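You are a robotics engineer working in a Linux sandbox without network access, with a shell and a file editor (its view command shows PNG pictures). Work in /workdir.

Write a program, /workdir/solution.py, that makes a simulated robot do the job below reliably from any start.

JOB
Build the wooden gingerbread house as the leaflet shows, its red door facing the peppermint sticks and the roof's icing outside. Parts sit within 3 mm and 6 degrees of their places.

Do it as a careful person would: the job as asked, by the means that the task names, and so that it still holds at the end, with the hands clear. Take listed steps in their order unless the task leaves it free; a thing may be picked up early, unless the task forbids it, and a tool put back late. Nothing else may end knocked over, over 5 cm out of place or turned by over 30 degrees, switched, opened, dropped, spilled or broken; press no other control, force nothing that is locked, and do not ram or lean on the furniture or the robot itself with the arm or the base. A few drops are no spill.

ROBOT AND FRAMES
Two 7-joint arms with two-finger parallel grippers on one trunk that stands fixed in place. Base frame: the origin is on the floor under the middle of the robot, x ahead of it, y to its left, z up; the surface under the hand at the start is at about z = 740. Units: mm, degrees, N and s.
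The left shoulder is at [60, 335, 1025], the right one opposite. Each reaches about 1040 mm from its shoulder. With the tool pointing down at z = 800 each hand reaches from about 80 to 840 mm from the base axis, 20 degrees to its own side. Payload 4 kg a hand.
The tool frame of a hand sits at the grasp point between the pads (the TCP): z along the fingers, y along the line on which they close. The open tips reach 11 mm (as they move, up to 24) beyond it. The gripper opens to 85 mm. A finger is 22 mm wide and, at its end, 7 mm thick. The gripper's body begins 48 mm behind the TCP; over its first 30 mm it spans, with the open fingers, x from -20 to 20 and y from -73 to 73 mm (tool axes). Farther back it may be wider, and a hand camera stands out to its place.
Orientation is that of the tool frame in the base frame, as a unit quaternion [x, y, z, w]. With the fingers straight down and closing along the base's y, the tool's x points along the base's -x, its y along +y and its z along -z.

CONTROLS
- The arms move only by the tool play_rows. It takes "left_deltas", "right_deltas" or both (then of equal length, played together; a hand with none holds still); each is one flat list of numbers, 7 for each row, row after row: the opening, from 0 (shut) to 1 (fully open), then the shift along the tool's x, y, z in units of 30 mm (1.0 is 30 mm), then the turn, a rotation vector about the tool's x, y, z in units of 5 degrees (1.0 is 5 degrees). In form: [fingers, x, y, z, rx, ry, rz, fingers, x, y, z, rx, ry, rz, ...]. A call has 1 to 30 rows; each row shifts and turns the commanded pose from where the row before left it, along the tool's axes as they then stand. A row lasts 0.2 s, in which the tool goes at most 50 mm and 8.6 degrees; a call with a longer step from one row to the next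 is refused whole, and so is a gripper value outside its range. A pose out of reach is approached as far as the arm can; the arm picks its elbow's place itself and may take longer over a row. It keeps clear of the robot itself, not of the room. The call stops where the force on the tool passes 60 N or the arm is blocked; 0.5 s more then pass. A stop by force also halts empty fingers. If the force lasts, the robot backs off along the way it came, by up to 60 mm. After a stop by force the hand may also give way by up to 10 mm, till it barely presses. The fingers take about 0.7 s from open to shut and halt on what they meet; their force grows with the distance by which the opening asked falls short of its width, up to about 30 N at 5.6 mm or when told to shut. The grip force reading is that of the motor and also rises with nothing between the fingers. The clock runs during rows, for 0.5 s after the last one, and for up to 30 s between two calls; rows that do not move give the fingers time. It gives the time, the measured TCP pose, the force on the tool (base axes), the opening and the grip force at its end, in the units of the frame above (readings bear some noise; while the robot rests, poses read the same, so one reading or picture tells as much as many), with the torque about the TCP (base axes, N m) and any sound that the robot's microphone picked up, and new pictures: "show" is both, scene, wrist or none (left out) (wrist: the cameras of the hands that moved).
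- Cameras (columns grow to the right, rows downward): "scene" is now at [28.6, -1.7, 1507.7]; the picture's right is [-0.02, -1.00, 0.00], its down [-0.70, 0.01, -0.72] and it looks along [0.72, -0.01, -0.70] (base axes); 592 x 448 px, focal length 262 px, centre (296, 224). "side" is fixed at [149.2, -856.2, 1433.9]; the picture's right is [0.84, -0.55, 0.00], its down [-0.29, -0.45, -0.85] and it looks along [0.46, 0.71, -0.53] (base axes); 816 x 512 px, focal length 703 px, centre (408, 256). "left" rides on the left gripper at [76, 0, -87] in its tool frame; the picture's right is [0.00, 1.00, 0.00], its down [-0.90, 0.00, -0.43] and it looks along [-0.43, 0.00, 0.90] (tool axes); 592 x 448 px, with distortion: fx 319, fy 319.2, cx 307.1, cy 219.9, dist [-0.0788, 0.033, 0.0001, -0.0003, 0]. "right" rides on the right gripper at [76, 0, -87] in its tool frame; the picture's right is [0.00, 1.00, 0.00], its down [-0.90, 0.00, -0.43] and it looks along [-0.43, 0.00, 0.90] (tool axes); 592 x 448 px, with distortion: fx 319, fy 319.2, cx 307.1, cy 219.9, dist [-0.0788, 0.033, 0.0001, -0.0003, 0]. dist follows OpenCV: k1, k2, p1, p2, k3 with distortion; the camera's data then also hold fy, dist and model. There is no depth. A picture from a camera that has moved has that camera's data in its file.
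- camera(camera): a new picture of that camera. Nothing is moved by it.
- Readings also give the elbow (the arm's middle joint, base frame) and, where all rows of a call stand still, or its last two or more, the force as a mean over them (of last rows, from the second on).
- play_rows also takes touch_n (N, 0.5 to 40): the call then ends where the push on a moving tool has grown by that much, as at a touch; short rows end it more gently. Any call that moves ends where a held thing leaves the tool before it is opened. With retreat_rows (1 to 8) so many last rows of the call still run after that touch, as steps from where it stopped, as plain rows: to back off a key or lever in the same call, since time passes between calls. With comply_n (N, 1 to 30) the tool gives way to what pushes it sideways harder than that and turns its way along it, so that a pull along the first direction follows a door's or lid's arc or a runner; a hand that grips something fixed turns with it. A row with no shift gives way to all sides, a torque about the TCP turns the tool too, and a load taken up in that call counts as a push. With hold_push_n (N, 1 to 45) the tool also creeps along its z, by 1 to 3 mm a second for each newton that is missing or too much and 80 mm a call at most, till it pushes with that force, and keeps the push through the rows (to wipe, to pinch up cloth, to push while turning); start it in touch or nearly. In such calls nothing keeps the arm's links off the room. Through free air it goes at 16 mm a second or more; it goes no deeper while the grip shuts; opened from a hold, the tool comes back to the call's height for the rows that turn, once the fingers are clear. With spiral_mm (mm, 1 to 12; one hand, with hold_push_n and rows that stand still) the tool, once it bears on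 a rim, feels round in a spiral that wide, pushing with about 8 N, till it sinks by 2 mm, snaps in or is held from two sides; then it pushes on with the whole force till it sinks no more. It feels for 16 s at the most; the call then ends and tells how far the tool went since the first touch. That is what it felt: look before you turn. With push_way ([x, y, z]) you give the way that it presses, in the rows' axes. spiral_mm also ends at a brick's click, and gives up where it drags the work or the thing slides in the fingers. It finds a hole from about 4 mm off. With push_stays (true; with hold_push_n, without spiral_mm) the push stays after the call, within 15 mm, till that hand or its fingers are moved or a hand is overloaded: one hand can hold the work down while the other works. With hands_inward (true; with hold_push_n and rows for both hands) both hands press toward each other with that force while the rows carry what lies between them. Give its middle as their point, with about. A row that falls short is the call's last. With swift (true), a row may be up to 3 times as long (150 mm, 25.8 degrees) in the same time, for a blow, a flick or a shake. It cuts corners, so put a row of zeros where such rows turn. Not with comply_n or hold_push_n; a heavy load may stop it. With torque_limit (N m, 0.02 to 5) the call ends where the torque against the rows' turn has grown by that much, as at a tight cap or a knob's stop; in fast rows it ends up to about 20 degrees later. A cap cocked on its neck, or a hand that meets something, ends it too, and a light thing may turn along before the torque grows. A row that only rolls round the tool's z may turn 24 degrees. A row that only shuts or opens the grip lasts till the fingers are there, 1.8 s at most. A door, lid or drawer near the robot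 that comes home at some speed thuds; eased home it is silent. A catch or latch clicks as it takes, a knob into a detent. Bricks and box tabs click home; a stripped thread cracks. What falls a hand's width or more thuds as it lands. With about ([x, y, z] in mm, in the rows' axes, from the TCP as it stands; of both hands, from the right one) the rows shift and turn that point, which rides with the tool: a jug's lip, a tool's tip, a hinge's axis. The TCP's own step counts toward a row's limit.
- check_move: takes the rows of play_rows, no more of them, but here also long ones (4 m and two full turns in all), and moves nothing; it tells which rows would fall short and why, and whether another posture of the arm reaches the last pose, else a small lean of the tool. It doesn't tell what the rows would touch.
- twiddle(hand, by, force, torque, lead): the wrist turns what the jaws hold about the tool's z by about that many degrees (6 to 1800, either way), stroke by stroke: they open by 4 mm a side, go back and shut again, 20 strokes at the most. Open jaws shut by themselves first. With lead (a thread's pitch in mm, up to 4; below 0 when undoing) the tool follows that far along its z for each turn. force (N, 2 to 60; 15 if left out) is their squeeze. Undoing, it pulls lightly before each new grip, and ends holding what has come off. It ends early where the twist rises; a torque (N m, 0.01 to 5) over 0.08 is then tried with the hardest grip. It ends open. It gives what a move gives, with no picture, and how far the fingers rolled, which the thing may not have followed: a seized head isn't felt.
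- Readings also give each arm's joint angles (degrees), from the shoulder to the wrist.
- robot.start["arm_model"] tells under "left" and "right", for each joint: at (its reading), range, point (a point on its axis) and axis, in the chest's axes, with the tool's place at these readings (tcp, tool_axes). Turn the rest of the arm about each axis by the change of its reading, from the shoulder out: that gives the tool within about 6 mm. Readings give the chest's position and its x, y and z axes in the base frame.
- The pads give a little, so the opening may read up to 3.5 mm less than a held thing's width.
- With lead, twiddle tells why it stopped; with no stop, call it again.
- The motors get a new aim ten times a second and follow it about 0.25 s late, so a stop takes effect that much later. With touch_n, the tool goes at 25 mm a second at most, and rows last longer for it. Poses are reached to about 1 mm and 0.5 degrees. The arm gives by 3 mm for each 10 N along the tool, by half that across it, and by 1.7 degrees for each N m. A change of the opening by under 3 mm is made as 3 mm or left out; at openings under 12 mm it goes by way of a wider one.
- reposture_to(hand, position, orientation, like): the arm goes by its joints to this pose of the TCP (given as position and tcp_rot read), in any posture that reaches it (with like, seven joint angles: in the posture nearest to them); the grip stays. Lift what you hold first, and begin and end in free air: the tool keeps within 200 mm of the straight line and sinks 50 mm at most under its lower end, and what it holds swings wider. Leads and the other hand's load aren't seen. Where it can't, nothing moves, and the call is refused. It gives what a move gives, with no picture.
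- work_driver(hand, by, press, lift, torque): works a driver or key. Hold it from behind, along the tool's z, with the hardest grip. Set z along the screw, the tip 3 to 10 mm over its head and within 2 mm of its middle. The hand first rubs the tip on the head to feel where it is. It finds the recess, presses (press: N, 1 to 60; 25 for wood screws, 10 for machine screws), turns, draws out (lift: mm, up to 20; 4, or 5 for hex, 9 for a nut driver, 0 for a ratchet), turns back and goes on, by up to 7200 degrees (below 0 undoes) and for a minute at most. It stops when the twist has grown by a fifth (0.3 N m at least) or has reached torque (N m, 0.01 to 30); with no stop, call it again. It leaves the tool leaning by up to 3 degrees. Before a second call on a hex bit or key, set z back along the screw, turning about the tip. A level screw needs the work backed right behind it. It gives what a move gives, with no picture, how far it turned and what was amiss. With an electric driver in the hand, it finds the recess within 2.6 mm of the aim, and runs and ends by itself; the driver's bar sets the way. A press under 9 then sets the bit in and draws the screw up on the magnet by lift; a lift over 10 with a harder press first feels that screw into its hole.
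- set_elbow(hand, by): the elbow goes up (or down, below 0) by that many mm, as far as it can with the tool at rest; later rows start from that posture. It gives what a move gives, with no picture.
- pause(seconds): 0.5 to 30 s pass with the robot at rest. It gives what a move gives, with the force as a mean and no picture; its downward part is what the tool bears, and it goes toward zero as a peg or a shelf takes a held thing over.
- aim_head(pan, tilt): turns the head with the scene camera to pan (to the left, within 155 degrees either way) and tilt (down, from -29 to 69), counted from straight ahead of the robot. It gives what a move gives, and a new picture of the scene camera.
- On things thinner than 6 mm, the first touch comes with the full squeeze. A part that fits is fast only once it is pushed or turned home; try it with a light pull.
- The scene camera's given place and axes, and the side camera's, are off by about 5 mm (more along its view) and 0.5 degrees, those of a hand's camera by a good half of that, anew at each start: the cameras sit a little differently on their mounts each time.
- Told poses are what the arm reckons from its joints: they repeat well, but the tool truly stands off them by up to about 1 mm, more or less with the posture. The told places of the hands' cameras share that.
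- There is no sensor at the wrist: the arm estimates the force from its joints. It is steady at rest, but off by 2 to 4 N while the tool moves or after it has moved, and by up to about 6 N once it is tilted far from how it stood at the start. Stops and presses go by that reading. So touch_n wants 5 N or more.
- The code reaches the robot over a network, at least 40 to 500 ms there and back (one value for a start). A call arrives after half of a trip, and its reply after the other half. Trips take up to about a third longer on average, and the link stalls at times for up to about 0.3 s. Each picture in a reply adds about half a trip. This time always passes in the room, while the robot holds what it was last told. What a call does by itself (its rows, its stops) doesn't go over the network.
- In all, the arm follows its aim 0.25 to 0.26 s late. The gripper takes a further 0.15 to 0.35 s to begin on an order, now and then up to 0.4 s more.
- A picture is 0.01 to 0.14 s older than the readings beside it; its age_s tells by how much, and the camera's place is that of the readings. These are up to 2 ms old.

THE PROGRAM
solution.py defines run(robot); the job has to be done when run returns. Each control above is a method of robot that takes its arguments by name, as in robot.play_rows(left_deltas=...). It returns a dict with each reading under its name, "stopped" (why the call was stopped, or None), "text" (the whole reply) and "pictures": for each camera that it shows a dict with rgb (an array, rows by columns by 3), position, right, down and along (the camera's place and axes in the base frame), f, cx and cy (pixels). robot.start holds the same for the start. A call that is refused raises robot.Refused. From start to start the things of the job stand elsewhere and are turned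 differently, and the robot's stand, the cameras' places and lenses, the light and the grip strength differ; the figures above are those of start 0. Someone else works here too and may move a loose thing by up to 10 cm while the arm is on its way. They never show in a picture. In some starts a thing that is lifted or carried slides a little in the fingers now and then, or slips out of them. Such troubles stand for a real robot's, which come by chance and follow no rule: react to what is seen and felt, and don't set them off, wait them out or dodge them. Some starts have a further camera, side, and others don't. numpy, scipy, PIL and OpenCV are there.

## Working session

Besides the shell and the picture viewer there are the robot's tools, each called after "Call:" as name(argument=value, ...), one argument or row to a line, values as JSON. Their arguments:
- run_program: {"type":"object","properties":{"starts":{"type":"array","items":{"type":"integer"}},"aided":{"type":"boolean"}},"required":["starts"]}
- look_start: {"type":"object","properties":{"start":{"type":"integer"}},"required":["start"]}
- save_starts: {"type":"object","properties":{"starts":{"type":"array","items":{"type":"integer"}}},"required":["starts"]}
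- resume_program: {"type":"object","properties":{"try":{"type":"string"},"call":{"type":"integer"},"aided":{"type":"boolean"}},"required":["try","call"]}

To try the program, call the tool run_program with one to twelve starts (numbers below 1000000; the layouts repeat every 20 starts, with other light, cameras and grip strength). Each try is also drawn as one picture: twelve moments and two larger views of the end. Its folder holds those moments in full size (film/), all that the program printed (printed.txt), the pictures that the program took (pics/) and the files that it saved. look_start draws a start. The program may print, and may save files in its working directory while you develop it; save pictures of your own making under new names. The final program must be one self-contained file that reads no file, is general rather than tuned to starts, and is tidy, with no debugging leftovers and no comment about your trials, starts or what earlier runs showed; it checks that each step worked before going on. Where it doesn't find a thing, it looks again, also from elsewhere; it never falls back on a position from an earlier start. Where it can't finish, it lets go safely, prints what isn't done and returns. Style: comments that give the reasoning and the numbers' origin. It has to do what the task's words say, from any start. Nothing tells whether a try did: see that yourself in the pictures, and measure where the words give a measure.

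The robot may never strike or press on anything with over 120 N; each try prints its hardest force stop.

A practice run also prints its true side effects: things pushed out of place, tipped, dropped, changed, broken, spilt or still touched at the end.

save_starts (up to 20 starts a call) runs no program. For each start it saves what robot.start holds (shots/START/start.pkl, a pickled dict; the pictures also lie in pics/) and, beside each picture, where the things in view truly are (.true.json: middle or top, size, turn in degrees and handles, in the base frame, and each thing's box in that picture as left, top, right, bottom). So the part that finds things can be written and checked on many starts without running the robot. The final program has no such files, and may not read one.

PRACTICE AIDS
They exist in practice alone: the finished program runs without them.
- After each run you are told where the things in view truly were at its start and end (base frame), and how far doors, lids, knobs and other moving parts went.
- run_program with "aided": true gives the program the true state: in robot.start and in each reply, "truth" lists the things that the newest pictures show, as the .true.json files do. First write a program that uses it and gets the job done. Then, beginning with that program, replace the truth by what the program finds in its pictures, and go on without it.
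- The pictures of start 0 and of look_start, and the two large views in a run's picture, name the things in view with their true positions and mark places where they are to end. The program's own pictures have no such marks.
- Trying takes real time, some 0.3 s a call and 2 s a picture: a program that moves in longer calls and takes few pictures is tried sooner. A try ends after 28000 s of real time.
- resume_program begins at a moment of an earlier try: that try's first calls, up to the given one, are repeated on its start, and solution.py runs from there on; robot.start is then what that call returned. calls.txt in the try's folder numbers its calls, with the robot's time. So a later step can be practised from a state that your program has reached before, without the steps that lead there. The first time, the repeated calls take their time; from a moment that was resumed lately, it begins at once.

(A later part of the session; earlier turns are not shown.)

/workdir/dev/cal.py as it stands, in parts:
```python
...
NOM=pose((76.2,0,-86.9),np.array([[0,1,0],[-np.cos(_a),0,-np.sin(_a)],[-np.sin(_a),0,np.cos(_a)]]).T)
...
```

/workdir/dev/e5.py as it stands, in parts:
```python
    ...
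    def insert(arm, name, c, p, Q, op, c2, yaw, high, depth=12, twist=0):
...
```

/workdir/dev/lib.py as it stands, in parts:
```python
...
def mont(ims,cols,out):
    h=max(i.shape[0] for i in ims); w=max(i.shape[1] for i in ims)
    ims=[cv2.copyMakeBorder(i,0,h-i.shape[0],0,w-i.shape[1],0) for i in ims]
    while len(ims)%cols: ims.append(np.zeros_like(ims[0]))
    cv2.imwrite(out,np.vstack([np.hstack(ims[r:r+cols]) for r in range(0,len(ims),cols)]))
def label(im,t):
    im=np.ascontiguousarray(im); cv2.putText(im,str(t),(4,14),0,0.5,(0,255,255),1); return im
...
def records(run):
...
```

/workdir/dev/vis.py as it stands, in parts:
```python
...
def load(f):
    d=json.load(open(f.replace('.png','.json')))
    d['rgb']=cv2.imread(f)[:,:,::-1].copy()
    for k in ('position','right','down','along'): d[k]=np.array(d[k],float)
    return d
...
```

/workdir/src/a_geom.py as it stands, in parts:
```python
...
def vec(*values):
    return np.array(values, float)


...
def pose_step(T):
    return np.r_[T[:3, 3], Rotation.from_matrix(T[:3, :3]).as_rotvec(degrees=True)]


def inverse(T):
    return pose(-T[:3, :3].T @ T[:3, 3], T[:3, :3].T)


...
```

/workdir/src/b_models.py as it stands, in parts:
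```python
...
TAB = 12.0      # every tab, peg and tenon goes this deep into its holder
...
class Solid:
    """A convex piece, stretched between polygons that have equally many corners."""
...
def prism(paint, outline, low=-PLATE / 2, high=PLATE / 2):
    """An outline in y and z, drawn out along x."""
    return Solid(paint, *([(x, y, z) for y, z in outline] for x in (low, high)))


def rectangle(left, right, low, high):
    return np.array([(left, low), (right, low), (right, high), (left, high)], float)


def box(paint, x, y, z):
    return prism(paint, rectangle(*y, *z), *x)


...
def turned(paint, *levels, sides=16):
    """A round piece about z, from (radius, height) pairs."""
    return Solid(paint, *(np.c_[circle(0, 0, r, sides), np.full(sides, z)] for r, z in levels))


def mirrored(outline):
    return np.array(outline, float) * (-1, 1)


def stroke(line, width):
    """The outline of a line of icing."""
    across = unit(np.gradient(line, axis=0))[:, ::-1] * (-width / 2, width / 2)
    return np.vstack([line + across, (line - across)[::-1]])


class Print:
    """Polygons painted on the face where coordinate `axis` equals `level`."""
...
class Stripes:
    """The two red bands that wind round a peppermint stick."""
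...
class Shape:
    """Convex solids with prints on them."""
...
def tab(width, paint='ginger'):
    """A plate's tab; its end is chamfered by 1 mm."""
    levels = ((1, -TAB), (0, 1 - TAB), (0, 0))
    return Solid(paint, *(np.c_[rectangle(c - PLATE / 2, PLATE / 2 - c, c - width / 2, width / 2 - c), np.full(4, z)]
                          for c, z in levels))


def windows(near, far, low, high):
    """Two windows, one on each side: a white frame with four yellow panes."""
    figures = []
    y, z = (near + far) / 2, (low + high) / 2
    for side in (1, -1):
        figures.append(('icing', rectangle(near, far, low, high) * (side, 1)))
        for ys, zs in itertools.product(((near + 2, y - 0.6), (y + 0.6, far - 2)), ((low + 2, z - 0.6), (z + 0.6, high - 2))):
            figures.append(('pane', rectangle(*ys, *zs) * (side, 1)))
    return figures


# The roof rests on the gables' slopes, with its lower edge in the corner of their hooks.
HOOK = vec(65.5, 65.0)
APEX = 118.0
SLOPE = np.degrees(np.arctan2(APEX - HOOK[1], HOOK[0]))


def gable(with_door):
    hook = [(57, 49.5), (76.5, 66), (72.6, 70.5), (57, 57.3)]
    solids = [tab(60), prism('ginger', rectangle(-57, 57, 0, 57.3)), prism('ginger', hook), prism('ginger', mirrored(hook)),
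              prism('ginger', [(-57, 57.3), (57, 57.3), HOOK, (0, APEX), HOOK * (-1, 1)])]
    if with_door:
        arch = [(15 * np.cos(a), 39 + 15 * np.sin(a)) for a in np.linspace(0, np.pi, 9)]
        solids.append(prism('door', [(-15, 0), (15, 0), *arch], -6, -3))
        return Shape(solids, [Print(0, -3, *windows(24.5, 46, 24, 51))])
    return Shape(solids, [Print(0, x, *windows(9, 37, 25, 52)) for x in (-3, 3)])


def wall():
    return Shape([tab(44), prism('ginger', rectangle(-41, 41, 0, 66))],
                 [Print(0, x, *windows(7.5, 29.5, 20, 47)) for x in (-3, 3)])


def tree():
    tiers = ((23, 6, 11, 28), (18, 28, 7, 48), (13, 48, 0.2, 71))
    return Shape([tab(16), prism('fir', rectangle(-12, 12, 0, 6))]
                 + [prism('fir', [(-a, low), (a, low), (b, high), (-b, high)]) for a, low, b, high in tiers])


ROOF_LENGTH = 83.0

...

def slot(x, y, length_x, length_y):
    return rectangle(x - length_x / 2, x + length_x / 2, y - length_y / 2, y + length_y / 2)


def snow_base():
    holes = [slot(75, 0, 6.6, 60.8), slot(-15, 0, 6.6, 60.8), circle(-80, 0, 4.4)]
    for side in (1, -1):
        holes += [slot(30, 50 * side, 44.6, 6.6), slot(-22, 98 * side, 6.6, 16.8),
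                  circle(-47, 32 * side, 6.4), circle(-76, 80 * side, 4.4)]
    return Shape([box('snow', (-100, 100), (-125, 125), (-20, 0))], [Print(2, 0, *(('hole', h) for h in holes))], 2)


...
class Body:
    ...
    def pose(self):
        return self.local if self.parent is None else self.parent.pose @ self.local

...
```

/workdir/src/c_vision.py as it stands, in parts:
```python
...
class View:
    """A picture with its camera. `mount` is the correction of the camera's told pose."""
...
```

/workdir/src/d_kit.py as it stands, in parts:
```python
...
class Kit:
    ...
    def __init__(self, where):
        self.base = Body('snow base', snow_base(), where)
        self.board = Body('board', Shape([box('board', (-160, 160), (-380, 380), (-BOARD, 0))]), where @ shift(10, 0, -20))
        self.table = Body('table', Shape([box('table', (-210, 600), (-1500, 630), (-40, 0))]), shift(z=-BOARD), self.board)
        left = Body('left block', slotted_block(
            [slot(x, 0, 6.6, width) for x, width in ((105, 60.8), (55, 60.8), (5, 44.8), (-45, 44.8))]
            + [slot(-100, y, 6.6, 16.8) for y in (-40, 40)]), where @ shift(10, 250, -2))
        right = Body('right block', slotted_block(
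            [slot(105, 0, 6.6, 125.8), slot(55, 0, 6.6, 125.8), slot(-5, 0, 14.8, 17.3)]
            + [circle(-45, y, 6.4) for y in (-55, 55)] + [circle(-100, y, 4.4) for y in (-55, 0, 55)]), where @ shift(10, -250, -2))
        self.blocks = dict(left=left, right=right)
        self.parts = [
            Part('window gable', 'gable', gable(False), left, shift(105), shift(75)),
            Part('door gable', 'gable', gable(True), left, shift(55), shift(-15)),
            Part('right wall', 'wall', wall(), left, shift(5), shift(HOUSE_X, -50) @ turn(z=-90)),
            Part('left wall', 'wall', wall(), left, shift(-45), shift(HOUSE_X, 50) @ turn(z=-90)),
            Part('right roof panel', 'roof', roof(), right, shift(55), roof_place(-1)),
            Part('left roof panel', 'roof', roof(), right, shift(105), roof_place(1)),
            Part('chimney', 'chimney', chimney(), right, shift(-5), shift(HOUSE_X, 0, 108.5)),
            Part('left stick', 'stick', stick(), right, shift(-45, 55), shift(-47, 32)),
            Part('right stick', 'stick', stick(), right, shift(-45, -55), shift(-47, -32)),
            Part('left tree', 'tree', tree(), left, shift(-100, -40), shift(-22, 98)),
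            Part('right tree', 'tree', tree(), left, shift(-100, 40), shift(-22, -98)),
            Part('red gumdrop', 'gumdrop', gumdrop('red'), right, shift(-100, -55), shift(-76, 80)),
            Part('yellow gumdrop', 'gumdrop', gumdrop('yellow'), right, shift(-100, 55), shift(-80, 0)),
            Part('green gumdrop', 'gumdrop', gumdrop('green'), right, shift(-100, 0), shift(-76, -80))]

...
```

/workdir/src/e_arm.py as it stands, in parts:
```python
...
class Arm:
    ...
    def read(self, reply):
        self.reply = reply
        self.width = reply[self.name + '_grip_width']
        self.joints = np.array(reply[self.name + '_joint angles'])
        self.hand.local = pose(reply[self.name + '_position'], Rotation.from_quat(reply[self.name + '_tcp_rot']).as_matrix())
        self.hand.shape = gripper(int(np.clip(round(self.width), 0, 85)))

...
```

View /workdir/v/a.png

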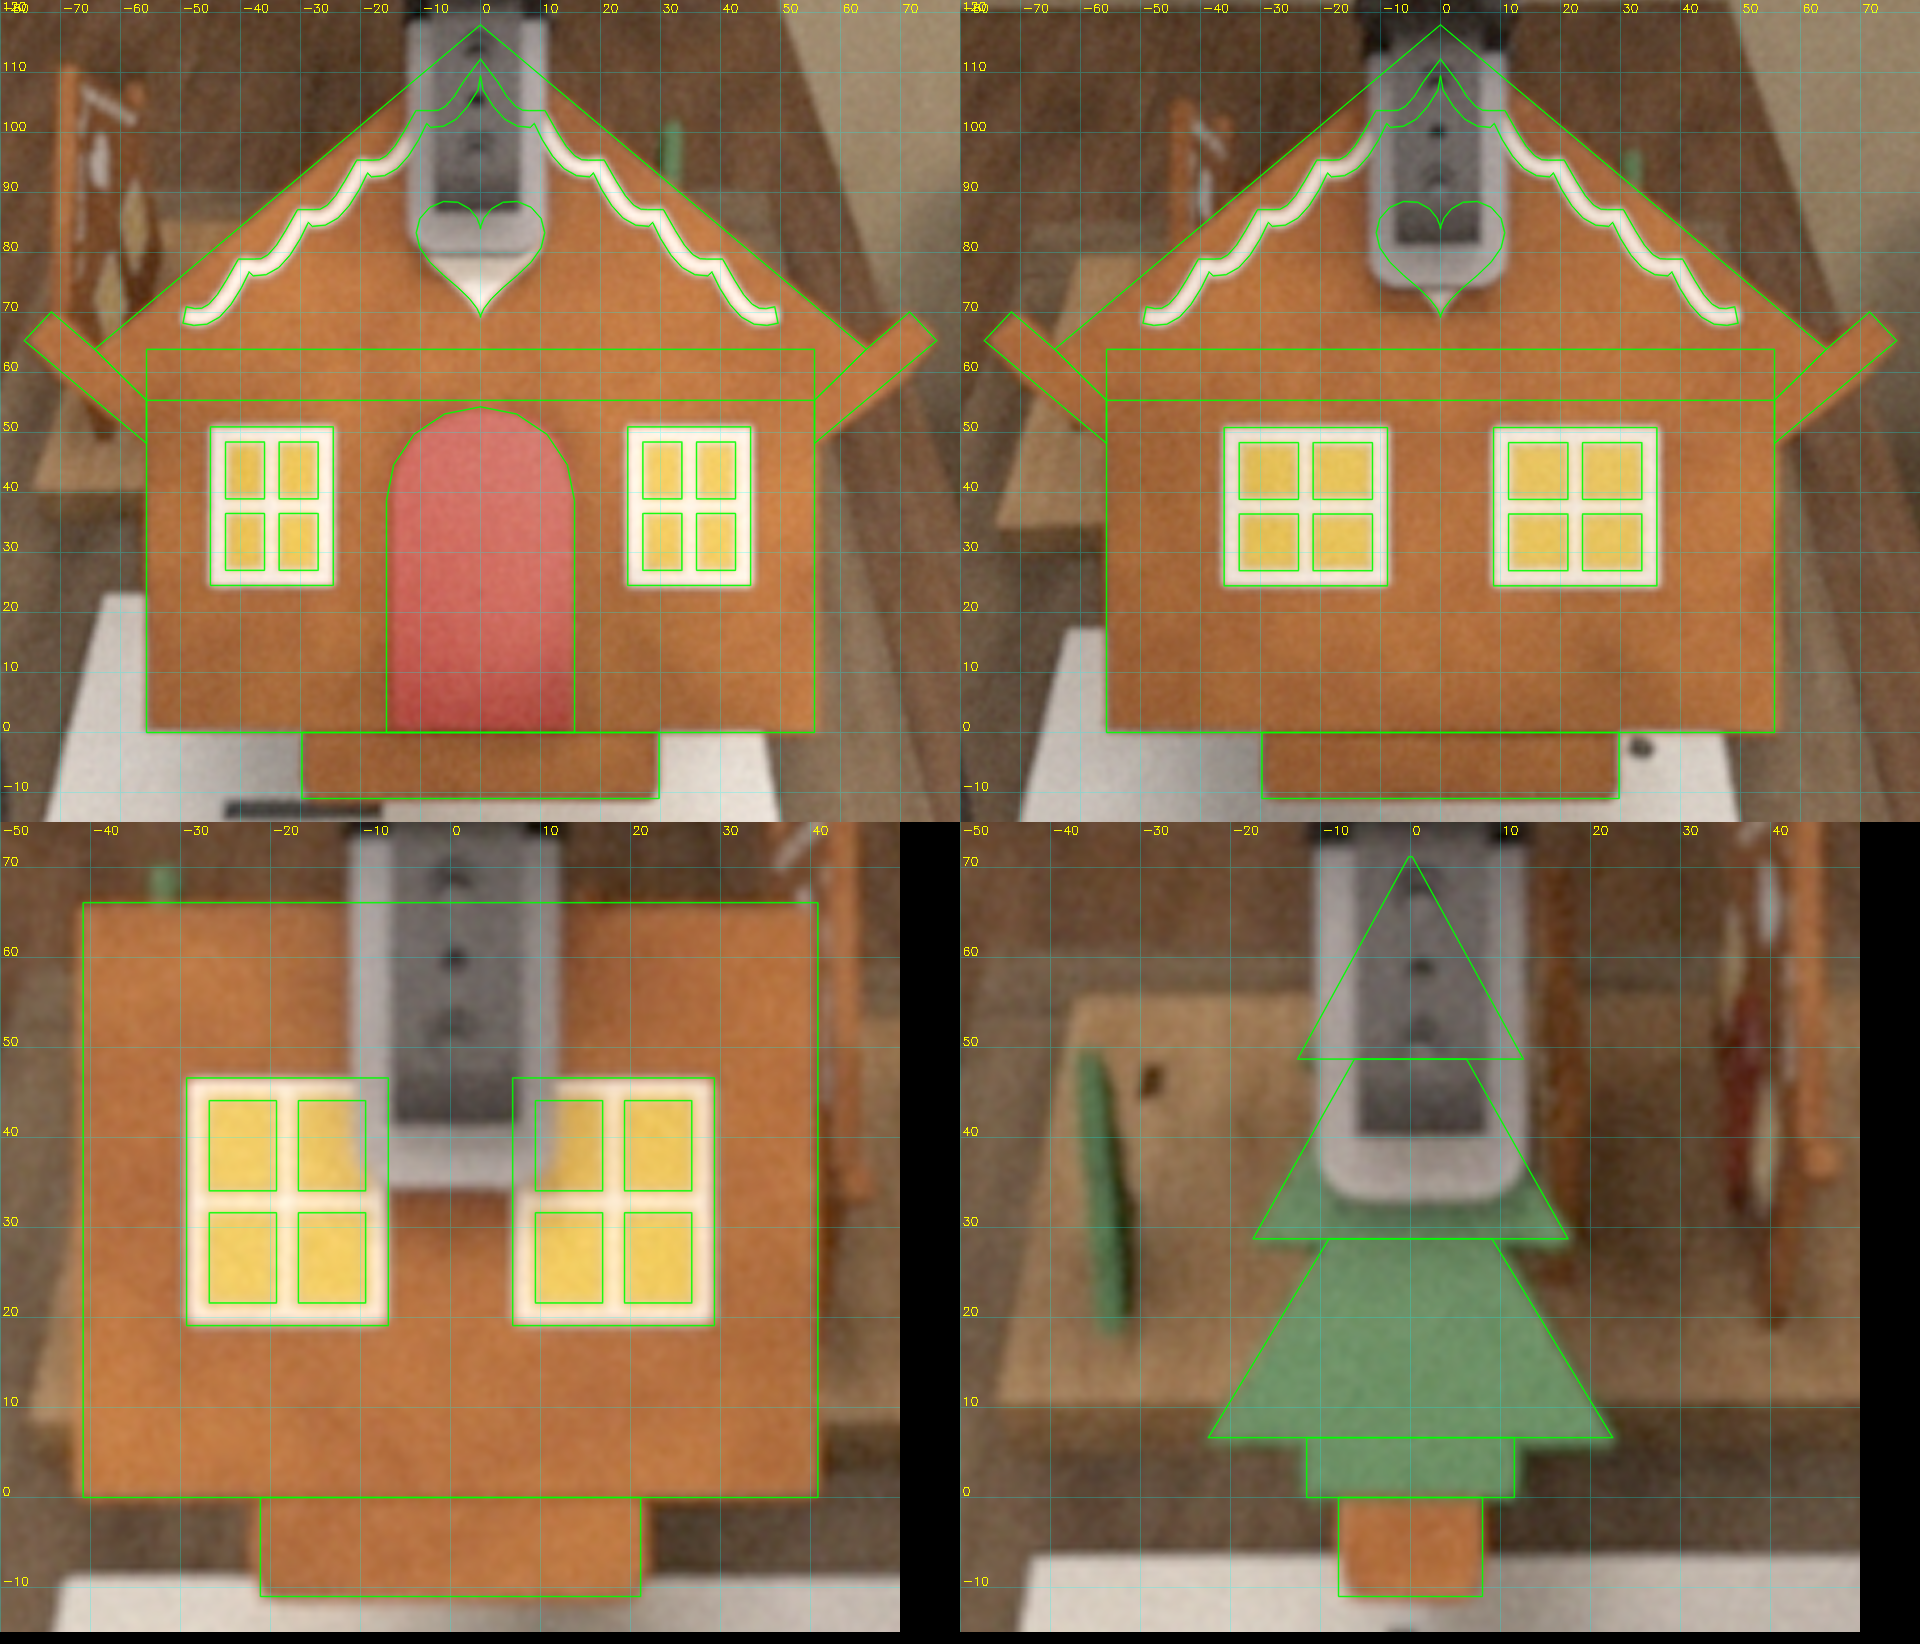

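View /workdir/v/b.png

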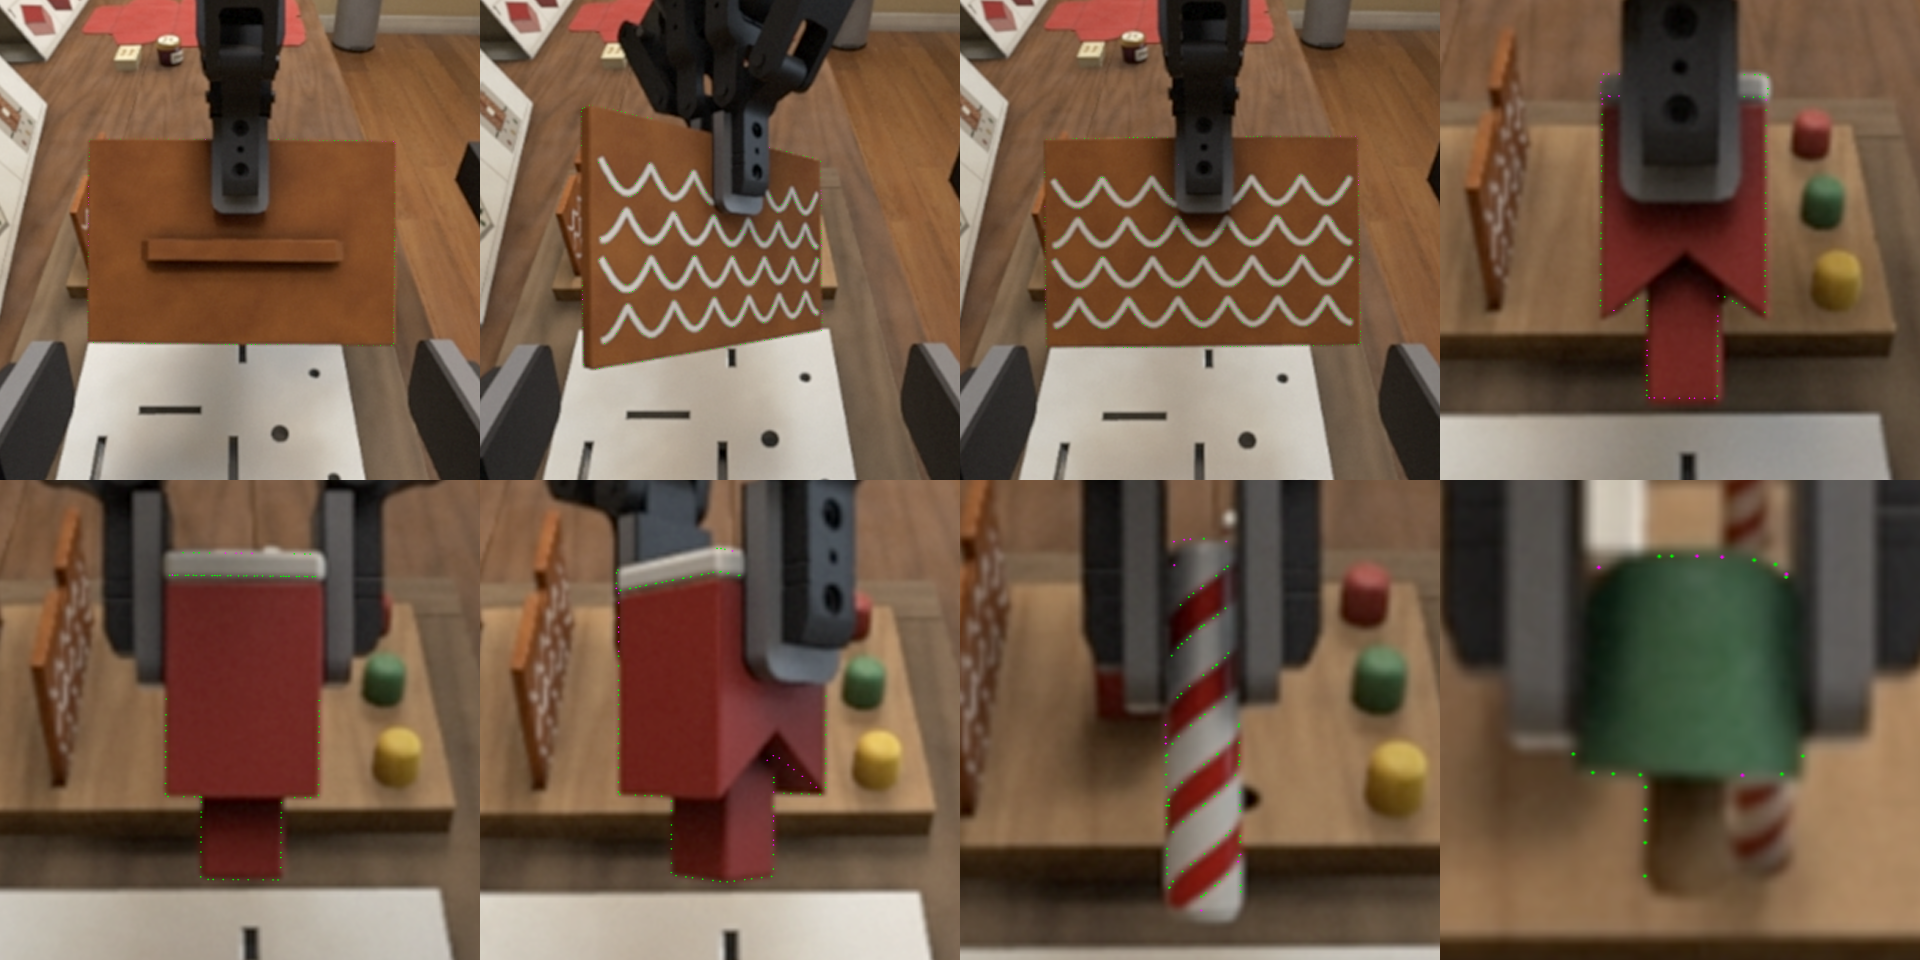

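```bash
cd /workdir && python - <<'E'
import re
s=open('src/b_models.py').read()
a=s.index('def windows('); b=s.index('def slot(x')
new='''def windows(near, far, low, high):
    """Two windows, one on each side: a white frame with four yellow panes."""
    figures = []
    y, z = (near + far) / 2, (low + high) / 2
    columns, rows = ((near + 2.5, y - 1.2), (y + 1.2, far - 2.5)), ((low + 2.5, z - 1.2), (z + 1.2, high - 2.5))
    for side in (1, -1):
        figures.append(('icing', rectangle(near, far, low, high) * (side, 1)))
        figures += [('pane', rectangle(*ys, *zs) * (side, 1)) for ys in columns for zs in rows]
    return figures


# The roof rests on the gables' slopes, with its lower edge in the corner of their hooks.
HOOK = vec(64.3, 64.0)
APEX = 118.0
SLOPE = np.degrees(np.arctan2(APEX - HOOK[1], HOOK[0]))
ROOF_LENGTH = 83.0


def gable(with_door):
    hook = [(55.7, 48.2), (76, 65.3), (71.5, 70.1), (55.7, 56.7)]
    solids = [tab(60), prism('ginger', rectangle(-55.7, 55.7, 0, 56.7)), prism('ginger', hook), prism('ginger', mirrored(hook)),
              prism('ginger', [(-55.7, 56.7), (55.7, 56.7), HOOK, (0, APEX), HOOK * (-1, 1)])]
    u, t = np.linspace(-5, 5, 61), np.linspace(0, 2 * np.pi, 32, endpoint=False)
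    scallops = stroke(np.c_[9.86 * u, 110.8 - 8.28 * abs(u) - 3.4 * abs(np.sin(np.pi * u))], 2.8)
    heart = 0.67 * np.c_[16 * np.sin(t) ** 3, 13 * np.cos(t) - 5 * np.cos(2 * t) - 2 * np.cos(3 * t) - np.cos(4 * t)] + (0, 80.6)
    icing = [('icing', scallops), ('icing', heart)]
    if with_door:
        arch = [(15.5 * np.cos(a), 38.8 + 15.5 * np.sin(a)) for a in np.linspace(0, np.pi, 9)]
        solids.append(prism('door', [(-15.5, 0), (15.5, 0), *arch], -6, -3))
        return Shape(solids, [Print(0, -3, *icing, *windows(24.5, 45, 24.5, 50.9))])
    return Shape(solids, [Print(0, x, *icing, *windows(8.8, 36.1, 24.5, 50.9)) for x in (-3, 3)])


def wall():
    return Shape([tab(44), prism('ginger', rectangle(-40.9, 40.9, 0, 66))],
                 [Print(0, x, *windows(6.9, 29.3, 19.1, 46.6)) for x in (-3, 3)])


def tree():
    tiers = ((22.7, 6.2, 9.1, 28.3), (17.7, 28.3, 6.2, 48.4), (12.7, 48.4, 0.2, 71.3))
    return Shape([tab(16), prism('fir', rectangle(-11.8, 11.8, 0, 6.2))]
                 + [prism('fir', [(-a, low), (a, low), (b, high), (-b, high)]) for a, low, b, high in tiers], spacing=1)


def roof():
    """A panel with a notch for the chimney, icing on its front and a batten on its back."""
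    top = ROOF_LENGTH - TAB
    u = np.linspace(-3, 3, 61)
    icing = [('icing', stroke(np.c_[19.6 * u, 54.5 - 15.8 * row - 10.2 * abs(np.sin(np.pi * (u + row / 2)))], 2.7))
             for row in range(4)]
    batten = Solid('ginger', *(np.insert(rectangle(-y, y, 23.5, 31.5), 0, x, 1) for x, y in ((3, 41), (8, 38))))
    return Shape([box('ginger', (-3, 3), (-62.3, 62.3), (-TAB, top - 11)), batten]
                 + [box('ginger', (-3, 3), y, (top - 11, top)) for y in ((-62.3, -9.5), (9.5, 62.3))], [Print(0, -3, *icing)])


def chimney():
    """Its underside is cut to straddle the ridge; the tenon goes into the panels' notches."""
    half = [(0, 17.5), (16, 4.5), (16, 47), (0, 47)]
    return Shape([prism('brick', half, -14.8, 14.8), prism('brick', mirrored(half), -14.8, 14.8),
                  box('brick', (-8, 8), (-7, 7), (-TAB, 17.5)), box('icing', (-15.2, 15.2), (-16.2, 16.2), (47, 51.5))], spacing=1)


def stick():
    return Shape([turned('icing', (5, -TAB), (6, 1 - TAB), (6, 46.5), (5, 47.5))], [Stripes(6, -10, 44, 14, 6.3, 11.7)], 1)


def gumdrop(colour):
    return Shape([turned('oak', (3, -11.5), (4, -10.5), (4, 0)), turned(colour, (11, 0), (10.4, 14), (9, 18.6), (5.5, 20.5))], spacing=1)


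'''
s=s[:a]+new+s[b:]
s=s.replace("slot(75, 0, 6.6, 60.8), slot(-15, 0, 6.6, 60.8)","slot(75, 0, 6.8, 60.8), slot(-15, 0, 6.8, 60.8)").replace("slot(30, 50 * side, 44.6, 6.6), slot(-22, 98 * side, 6.6, 16.8)","slot(30, 50 * side, 44.8, 6.8), slot(-22, 98 * side, 6.8, 16.8)")
open('src/b_models.py','w').write(s)
s=open('src/d_kit.py').read().replace('6.6,','6.8,').replace('slot(-5, 0, 14.8, 17.3)','slot(-5, 0, 16.8, 14.8)')
open('src/d_kit.py','w').write(s)
E
cat > dev/t12.py <<'E'
exec(open('dev/cal.py').read())
for s in range(20):
    st=pickle.load(open(f'shots/{s}/start.pkl','rb'))
    out=[]
    for a in ('left','right'):
        T=pose(st[a+'_position'],Rotation.from_quat(st[a+'_tcp_rot']).as_matrix())
        out.append(pose_step(inverse(NOM)@inverse(T)@View(st['pictures'][a]).told))
    tr=json.load(open(glob.glob(f'shots/{s}/**/*scene.true.json',recursive=True)[0]))
    tr=tr if isinstance(tr,list) else tr.get('things',tr)
    b=[t for t in tr if t['name']=='snow base'][0]['centre']
    lf=[(t['name'][:12],np.array(t['centre'])-(b[0],b[1],0),t['size'],t['yaw'],t['tilt']) for t in tr if 'leaf' in t['name'] or 'instr' in t['name']]
    print(s,*out,round(st['pictures']['left']['f']),lf[:1])
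print([t['name'] for t in tr])
E
python dev/t12.py
```

```text
Traceback (most recent call last):
  File "/workdir/dev/t12.py", line 10, in <module>
    b=[t for t in tr if t['name']=='snow base'][0]['centre']
      ~~~~~~~~~~~~~~~~~~~~~~~~~~~~~~~~~~~~~~~~~^^^
IndexError: list index out of range
```

```bash
cd /workdir && ls shots/0 shots/0/*/ ; cat shots/0/*/*scene.true.json | head -c 1500; echo; python - <<'E'
import json,glob
for f in glob.glob('/workdir/shots/0/*/*.true.json'):
    tr=json.load(open(f)); tr=tr if isinstance(tr,list) else tr.get('things',tr)
    print(f,[t['name'] for t in tr])
E
```

```text
shots/0:
pics
start.pkl

shots/0/pics/:
000_left.json
000_left.png
000_left.true.json
000_right.json
000_right.png
000_right.true.json
000_scene.json
000_scene.png
000_scene.true.json
000_side.json
000_side.png
000_side.true.json
{"time_s": 0.0, "things": [{"name": "door gable", "centre": [562.0, 250.0, 825.0], "size": [153.0, 9.0, 130.0], "yaw": -90.0, "tilt": 0, "foot_top_z": [760.0, 890.0], "box": [190, 249, 238, 272]}, {"name": "window gable", "centre": [614.0, 250.0, 825.0], "size": [153.0, 6.0, 130.0], "yaw": -90.0, "tilt": 0, "foot_top_z": [760.0, 890.0], "box": [194, 240, 240, 259]}, {"name": "side wall panel", "centre": [514.0, 250.0, 799.0], "size": [82.0, 6.0, 78.0], "yaw": -90.0, "tilt": 0, "foot_top_z": [760.0, 838.0], "box": [197, 272, 228, 286]}, {"name": "side wall panel", "centre": [464.0, 250.0, 799.0], "size": [82.0, 6.0, 78.0], "yaw": -90.0, "tilt": 0, "foot_top_z": [760.0, 838.0], "box": [193, 285, 226, 299]}, {"name": "roof panel", "centre": [617.0, -250.0, 801.0], "size": [125.0, 11.0, 83.0], "yaw": -90.0, "tilt": 0, "foot_top_z": [760.0, 843.0], "box": [344, 243, 384, 258]}, {"name": "roof panel", "centre": [567.0, -250.0, 801.0], "size":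 [125.0, 11.0, 83.0], "yaw": -90.0, "tilt": 0, "foot_top_z": [760.0, 843.0], "box": [346, 254, 388, 270]}, {"name": "chimney", "centre": [504.0, -250.0, 792.0], "size": [33.0, 31.0, 64.0], "yaw": -90.0, "tilt": 0, "foot_top_z": [760.0, 824.0], "box": [363, 270, 378, 286]}, {"name": "fir tree", "centre": [409.0, 290.0, 802.0], "size": [46.0, 6.0, 83.0], "yaw": -90.0, "tilt": 0, "foot_top_z": [760.0, 844.0], "box": [186, 302, 202, 316]}, {"name": "fir tree", "centre": [409.0, 210.0, 802.0], "size": [46.0, 6.0, 83.0], "yaw": -90.0, "tilt": 0, "foo
/workdir/shots/0/pics/000_side.true.json ['door gable', 'window gable', 'side wall panel', 'side wall panel', 'roof panel', 'roof panel', 'chimney', 'fir tree', 'fir tree', 'peppermint stick', 'peppermint stick', 'red gumdrop', 'yellow gumdrop', 'green gumdrop', 'slotted block', 'slotted block']
/workdir/shots/0/pics/000_scene.true.json ['door gable', 'window gable', 'side wall panel', 'side wall panel', 'roof panel', 'roof panel', 'chimney', 'fir tree', 'fir tree', 'peppermint stick', 'peppermint stick', 'red gumdrop', 'yellow gumdrop', 'green gumdrop', 'slotted block', 'slotted block']
/workdir/shots/0/pics/000_right.true.json ['door gable', 'window gable', 'side wall panel', 'side wall panel', 'roof panel', 'roof panel', 'chimney', 'fir tree', 'fir tree', 'peppermint stick', 'peppermint stick', 'red gumdrop', 'yellow gumdrop', 'green gumdrop', 'slotted block', 'slotted block']
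/workdir/shots/0/pics/000_left.true.json ['door gable', 'window gable', 'side wall panel', 'side wall panel', 'roof panel', 'roof panel', 'chimney', 'fir tree', 'fir tree', 'peppermint stick', 'peppermint stick', 'red gumdrop', 'yellow gumdrop', 'green gumdrop', 'slotted block', 'slotted block']
```

```bash
cd /workdir && cat > dev/t12.py <<'E'
exec(open('dev/cal.py').read())
ims=[]
for s in range(20):
    st=pickle.load(open(f'shots/{s}/start.pkl','rb'))
    out=[]
    for a in ('left','right'):
        T=pose(st[a+'_position'],Rotation.from_quat(st[a+'_tcp_rot']).as_matrix())
        out.append(pose_step(inverse(NOM)@inverse(T)@View(st['pictures'][a]).told))
    print(s,*out,round(st['pictures']['left']['f']),st['pictures']['left']['rgb'].shape,round(st['pictures']['scene']['f']),list(st['pictures']))
    ims.append(label(cv2.resize(st['pictures']['scene']['rgb'][100:400,80:580,::-1].copy(),None,fx=.8,fy=.8),s))
mont(ims,5,'v/a.png')
E
python dev/t12.py; grep -h -i "leaf\|instr" runs/00[4-9]*/printed.txt | head -5; python - <<'E'
exec(open('/workdir/dev/lib.py').read())
for run in ('009_start0','009_start19','009_start15','009_start16'):
    seen={}
    for n,kw,r in records(run):
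        if isinstance(r,dict):
            for t in r.get('truth') or []: seen[t['name']]=t
    print(run,[(k,t['centre'],t['size'],t['yaw'],t['tilt']) for k,t in seen.items() if not any(w in k for w in ('gable','panel','chimney','tree','stick','gumdrop','block'))])
E
```

```text
0 [-1.7   0.98  0.03  0.01 -0.05 -0.03] [ 0.42 -0.45  0.17 -0.02 -0.07 -0.07] 319 (448, 592, 3) 262 ['scene', 'right', 'left', 'side']
1 [-1.3   1.35  0.2  -0.07  0.02  0.01] [ 0.   -0.58  0.06 -0.13  0.05  0.01] 319 (448, 592, 3) 260 ['scene', 'right', 'left', 'side']
2 [ 0.05  1.08  0.46 -0.03  0.01 -0.04] [ 0.   -0.31  0.18 -0.01  0.04 -0.06] 319 (448, 592, 3) 242 ['scene', 'right', 'left', 'side']
3 [-0.58  1.26  0.38 -0.   -0.04 -0.06] [-0.1  -0.58  0.06 -0.01 -0.04 -0.05] 319 (448, 592, 3) 229 ['scene', 'right', 'left', 'side']
4 [ 1.35  1.12 -0.02 -0.05 -0.07  0.1 ] [-0.3  -0.58  0.12 -0.08 -0.04  0.09] 319 (448, 592, 3) 279 ['scene', 'right', 'left', 'side']
5 [-1.1   1.26  0.38  0.01  0.13  0.01] [ 0.25 -0.54  0.02 -0.05  0.13  0.03] 319 (448, 592, 3) 278 ['scene', 'right', 'left', 'side']
6 [ 1.41 -0.77 -0.47  0.04  0.01 -0.01] [-0.3  -0.13  0.27  0.05  0.01 -0.04] 319 (448, 592, 3) 301 ['scene', 'right', 'left', 'side']
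7 [ 0.7   1.53  0.28 -0.04 -0.01 -0.09] [ 0.1  -0.67  0.01 -0.01 -0.02 -0.14] 319 (448, 592, 3) 299 ['scene', 'right', 'left', 'side']
8 [-0.84 -1.27 -1.05 -0.03  0.1  -0.07] [-0.1   0.19  0.53 -0.11  0.14 -0.08] 319 (448, 592, 3) 233 ['scene', 'right', 'left', 'side']
9 [ 1.7  -0.82 -0.61  0.04  0.02 -0.06] [-0.25 -0.35  0.27 -0.02 -0.05  0.02] 319 (448, 592, 3) 246 ['scene', 'right', 'left', 'side']
10 [-0.8   1.26  0.38 -0.1  -0.02 -0.02] [ 0.1  -0.53  0.19 -0.12  0.02 -0.12] 319 (448, 592, 3) 260 ['scene', 'right', 'left', 'side']
11 [-1.05  0.89 -0.02  0.02  0.01 -0.02] [ 0.3  -0.58 -0.17 -0.01  0.03 -0.01] 319 (448, 592, 3) 266 ['scene', 'right', 'left', 'side']
12 [-1.5   0.49 -0.1  -0.04  0.06 -0.06] [ 0.47 -0.26  0.38 -0.09 -0.   -0.01] 319 (448, 592, 3) 234 ['scene', 'right', 'left', 'side']
13 [ 1.45  0.37  0.23  0.01 -0.06  0.02] [-0.4  -0.31  0.29  0.12 -0.04  0.05] 319 (448, 592, 3) 224 ['scene', 'right', 'left', 'side']
14 [ 1.05  1.17  0.34 -0.21 -0.1   0.06] [-0.43 -0.36 -0.23 -0.12 -0.14 -0.01] 319 (448, 592, 3) 285 ['scene', 'right', 'left', 'side']
15 [ 1.15  1.35  0.14 -0.05  0.01  0.01] [-0.25 -0.36  0.05 -0.11  0.01 -0.01] 319 (448, 592, 3) 248 ['scene', 'right', 'left', 'side']
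16 [-1.07 -1.46 -1.36 -0.04 -0.06 -0.02] [ 0.35 -0.04  0.42  0.04 -0.13 -0.07] 319 (448, 592, 3) 238 ['scene', 'right', 'left', 'side']
17 [ 1.97  0.23  1.94 -0.08 -0.16  0.02] [-0.5  -0.04  0.25 -0.01 -0.07 -0.07] 319 (448, 592, 3) 235 ['scene', 'right', 'left', 'side']
18 [-0.07 -1.5  -1.04 -0.09  0.03 -0.05] [-0.12  0.01  0.61 -0.08 -0.04 -0.02] 319 (448, 592, 3) 282 ['scene', 'right', 'left', 'side']
19 [-1.07  1.66  0.18 -0.03  0.06 -0.03] [ 0.17 -0.72 -0.4  -0.11 -0.02 -0.05] 319 (448, 592, 3) 257 ['scene', 'right', 'left', 'side']
009_start0 [('snow base', [499.0, 0.0, 764.0], [250.0, 200.0, 20.0], -90.0, 0), ('oak pastry board', [509.0, 0.0, 747.0], [760.0, 320.0, 14.0], -90.0, 0), ('gingerbread house leaflet', [828.0, -344.0, 873.0], [420.0, 193.0, 265.0], -81.0, 0)]
009_start19 [('snow base', [399.0, -100.0, 764.0], [250.0, 200.0, 20.0], -90.0, 0), ('oak pastry board', [409.0, -100.0, 747.0], [760.0, 320.0, 14.0], -90.0, 0), ('gingerbread house leaflet', [745.0, -375.0, 873.0], [420.0, 193.0, 265.0], -88.0, 0)]
009_start15 [('snow base', [499.0, 100.0, 764.0], [250.0, 200.0, 20.0], -90.0, 0), ('oak pastry board', [509.0, 100.0, 747.0], [760.0, 320.0, 14.0], -90.0, 0), ('gingerbread house leaflet', [844.0, -125.0, 873.0], [420.0, 193.0, 265.0], -101.0, 0)]
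009_start16 [('gingerbread house leaflet', [763.0, -239.0, 873.0], [420.0, 193.0, 265.0], -91.0, 0), ('snow base', [449.0, -50.0, 764.0], [250.0, 200.0, 20.0], -90.0, 0), ('oak pastry board', [459.0, -50.0, 747.0], [760.0, 320.0, 14.0], -90.0, 0)]
```

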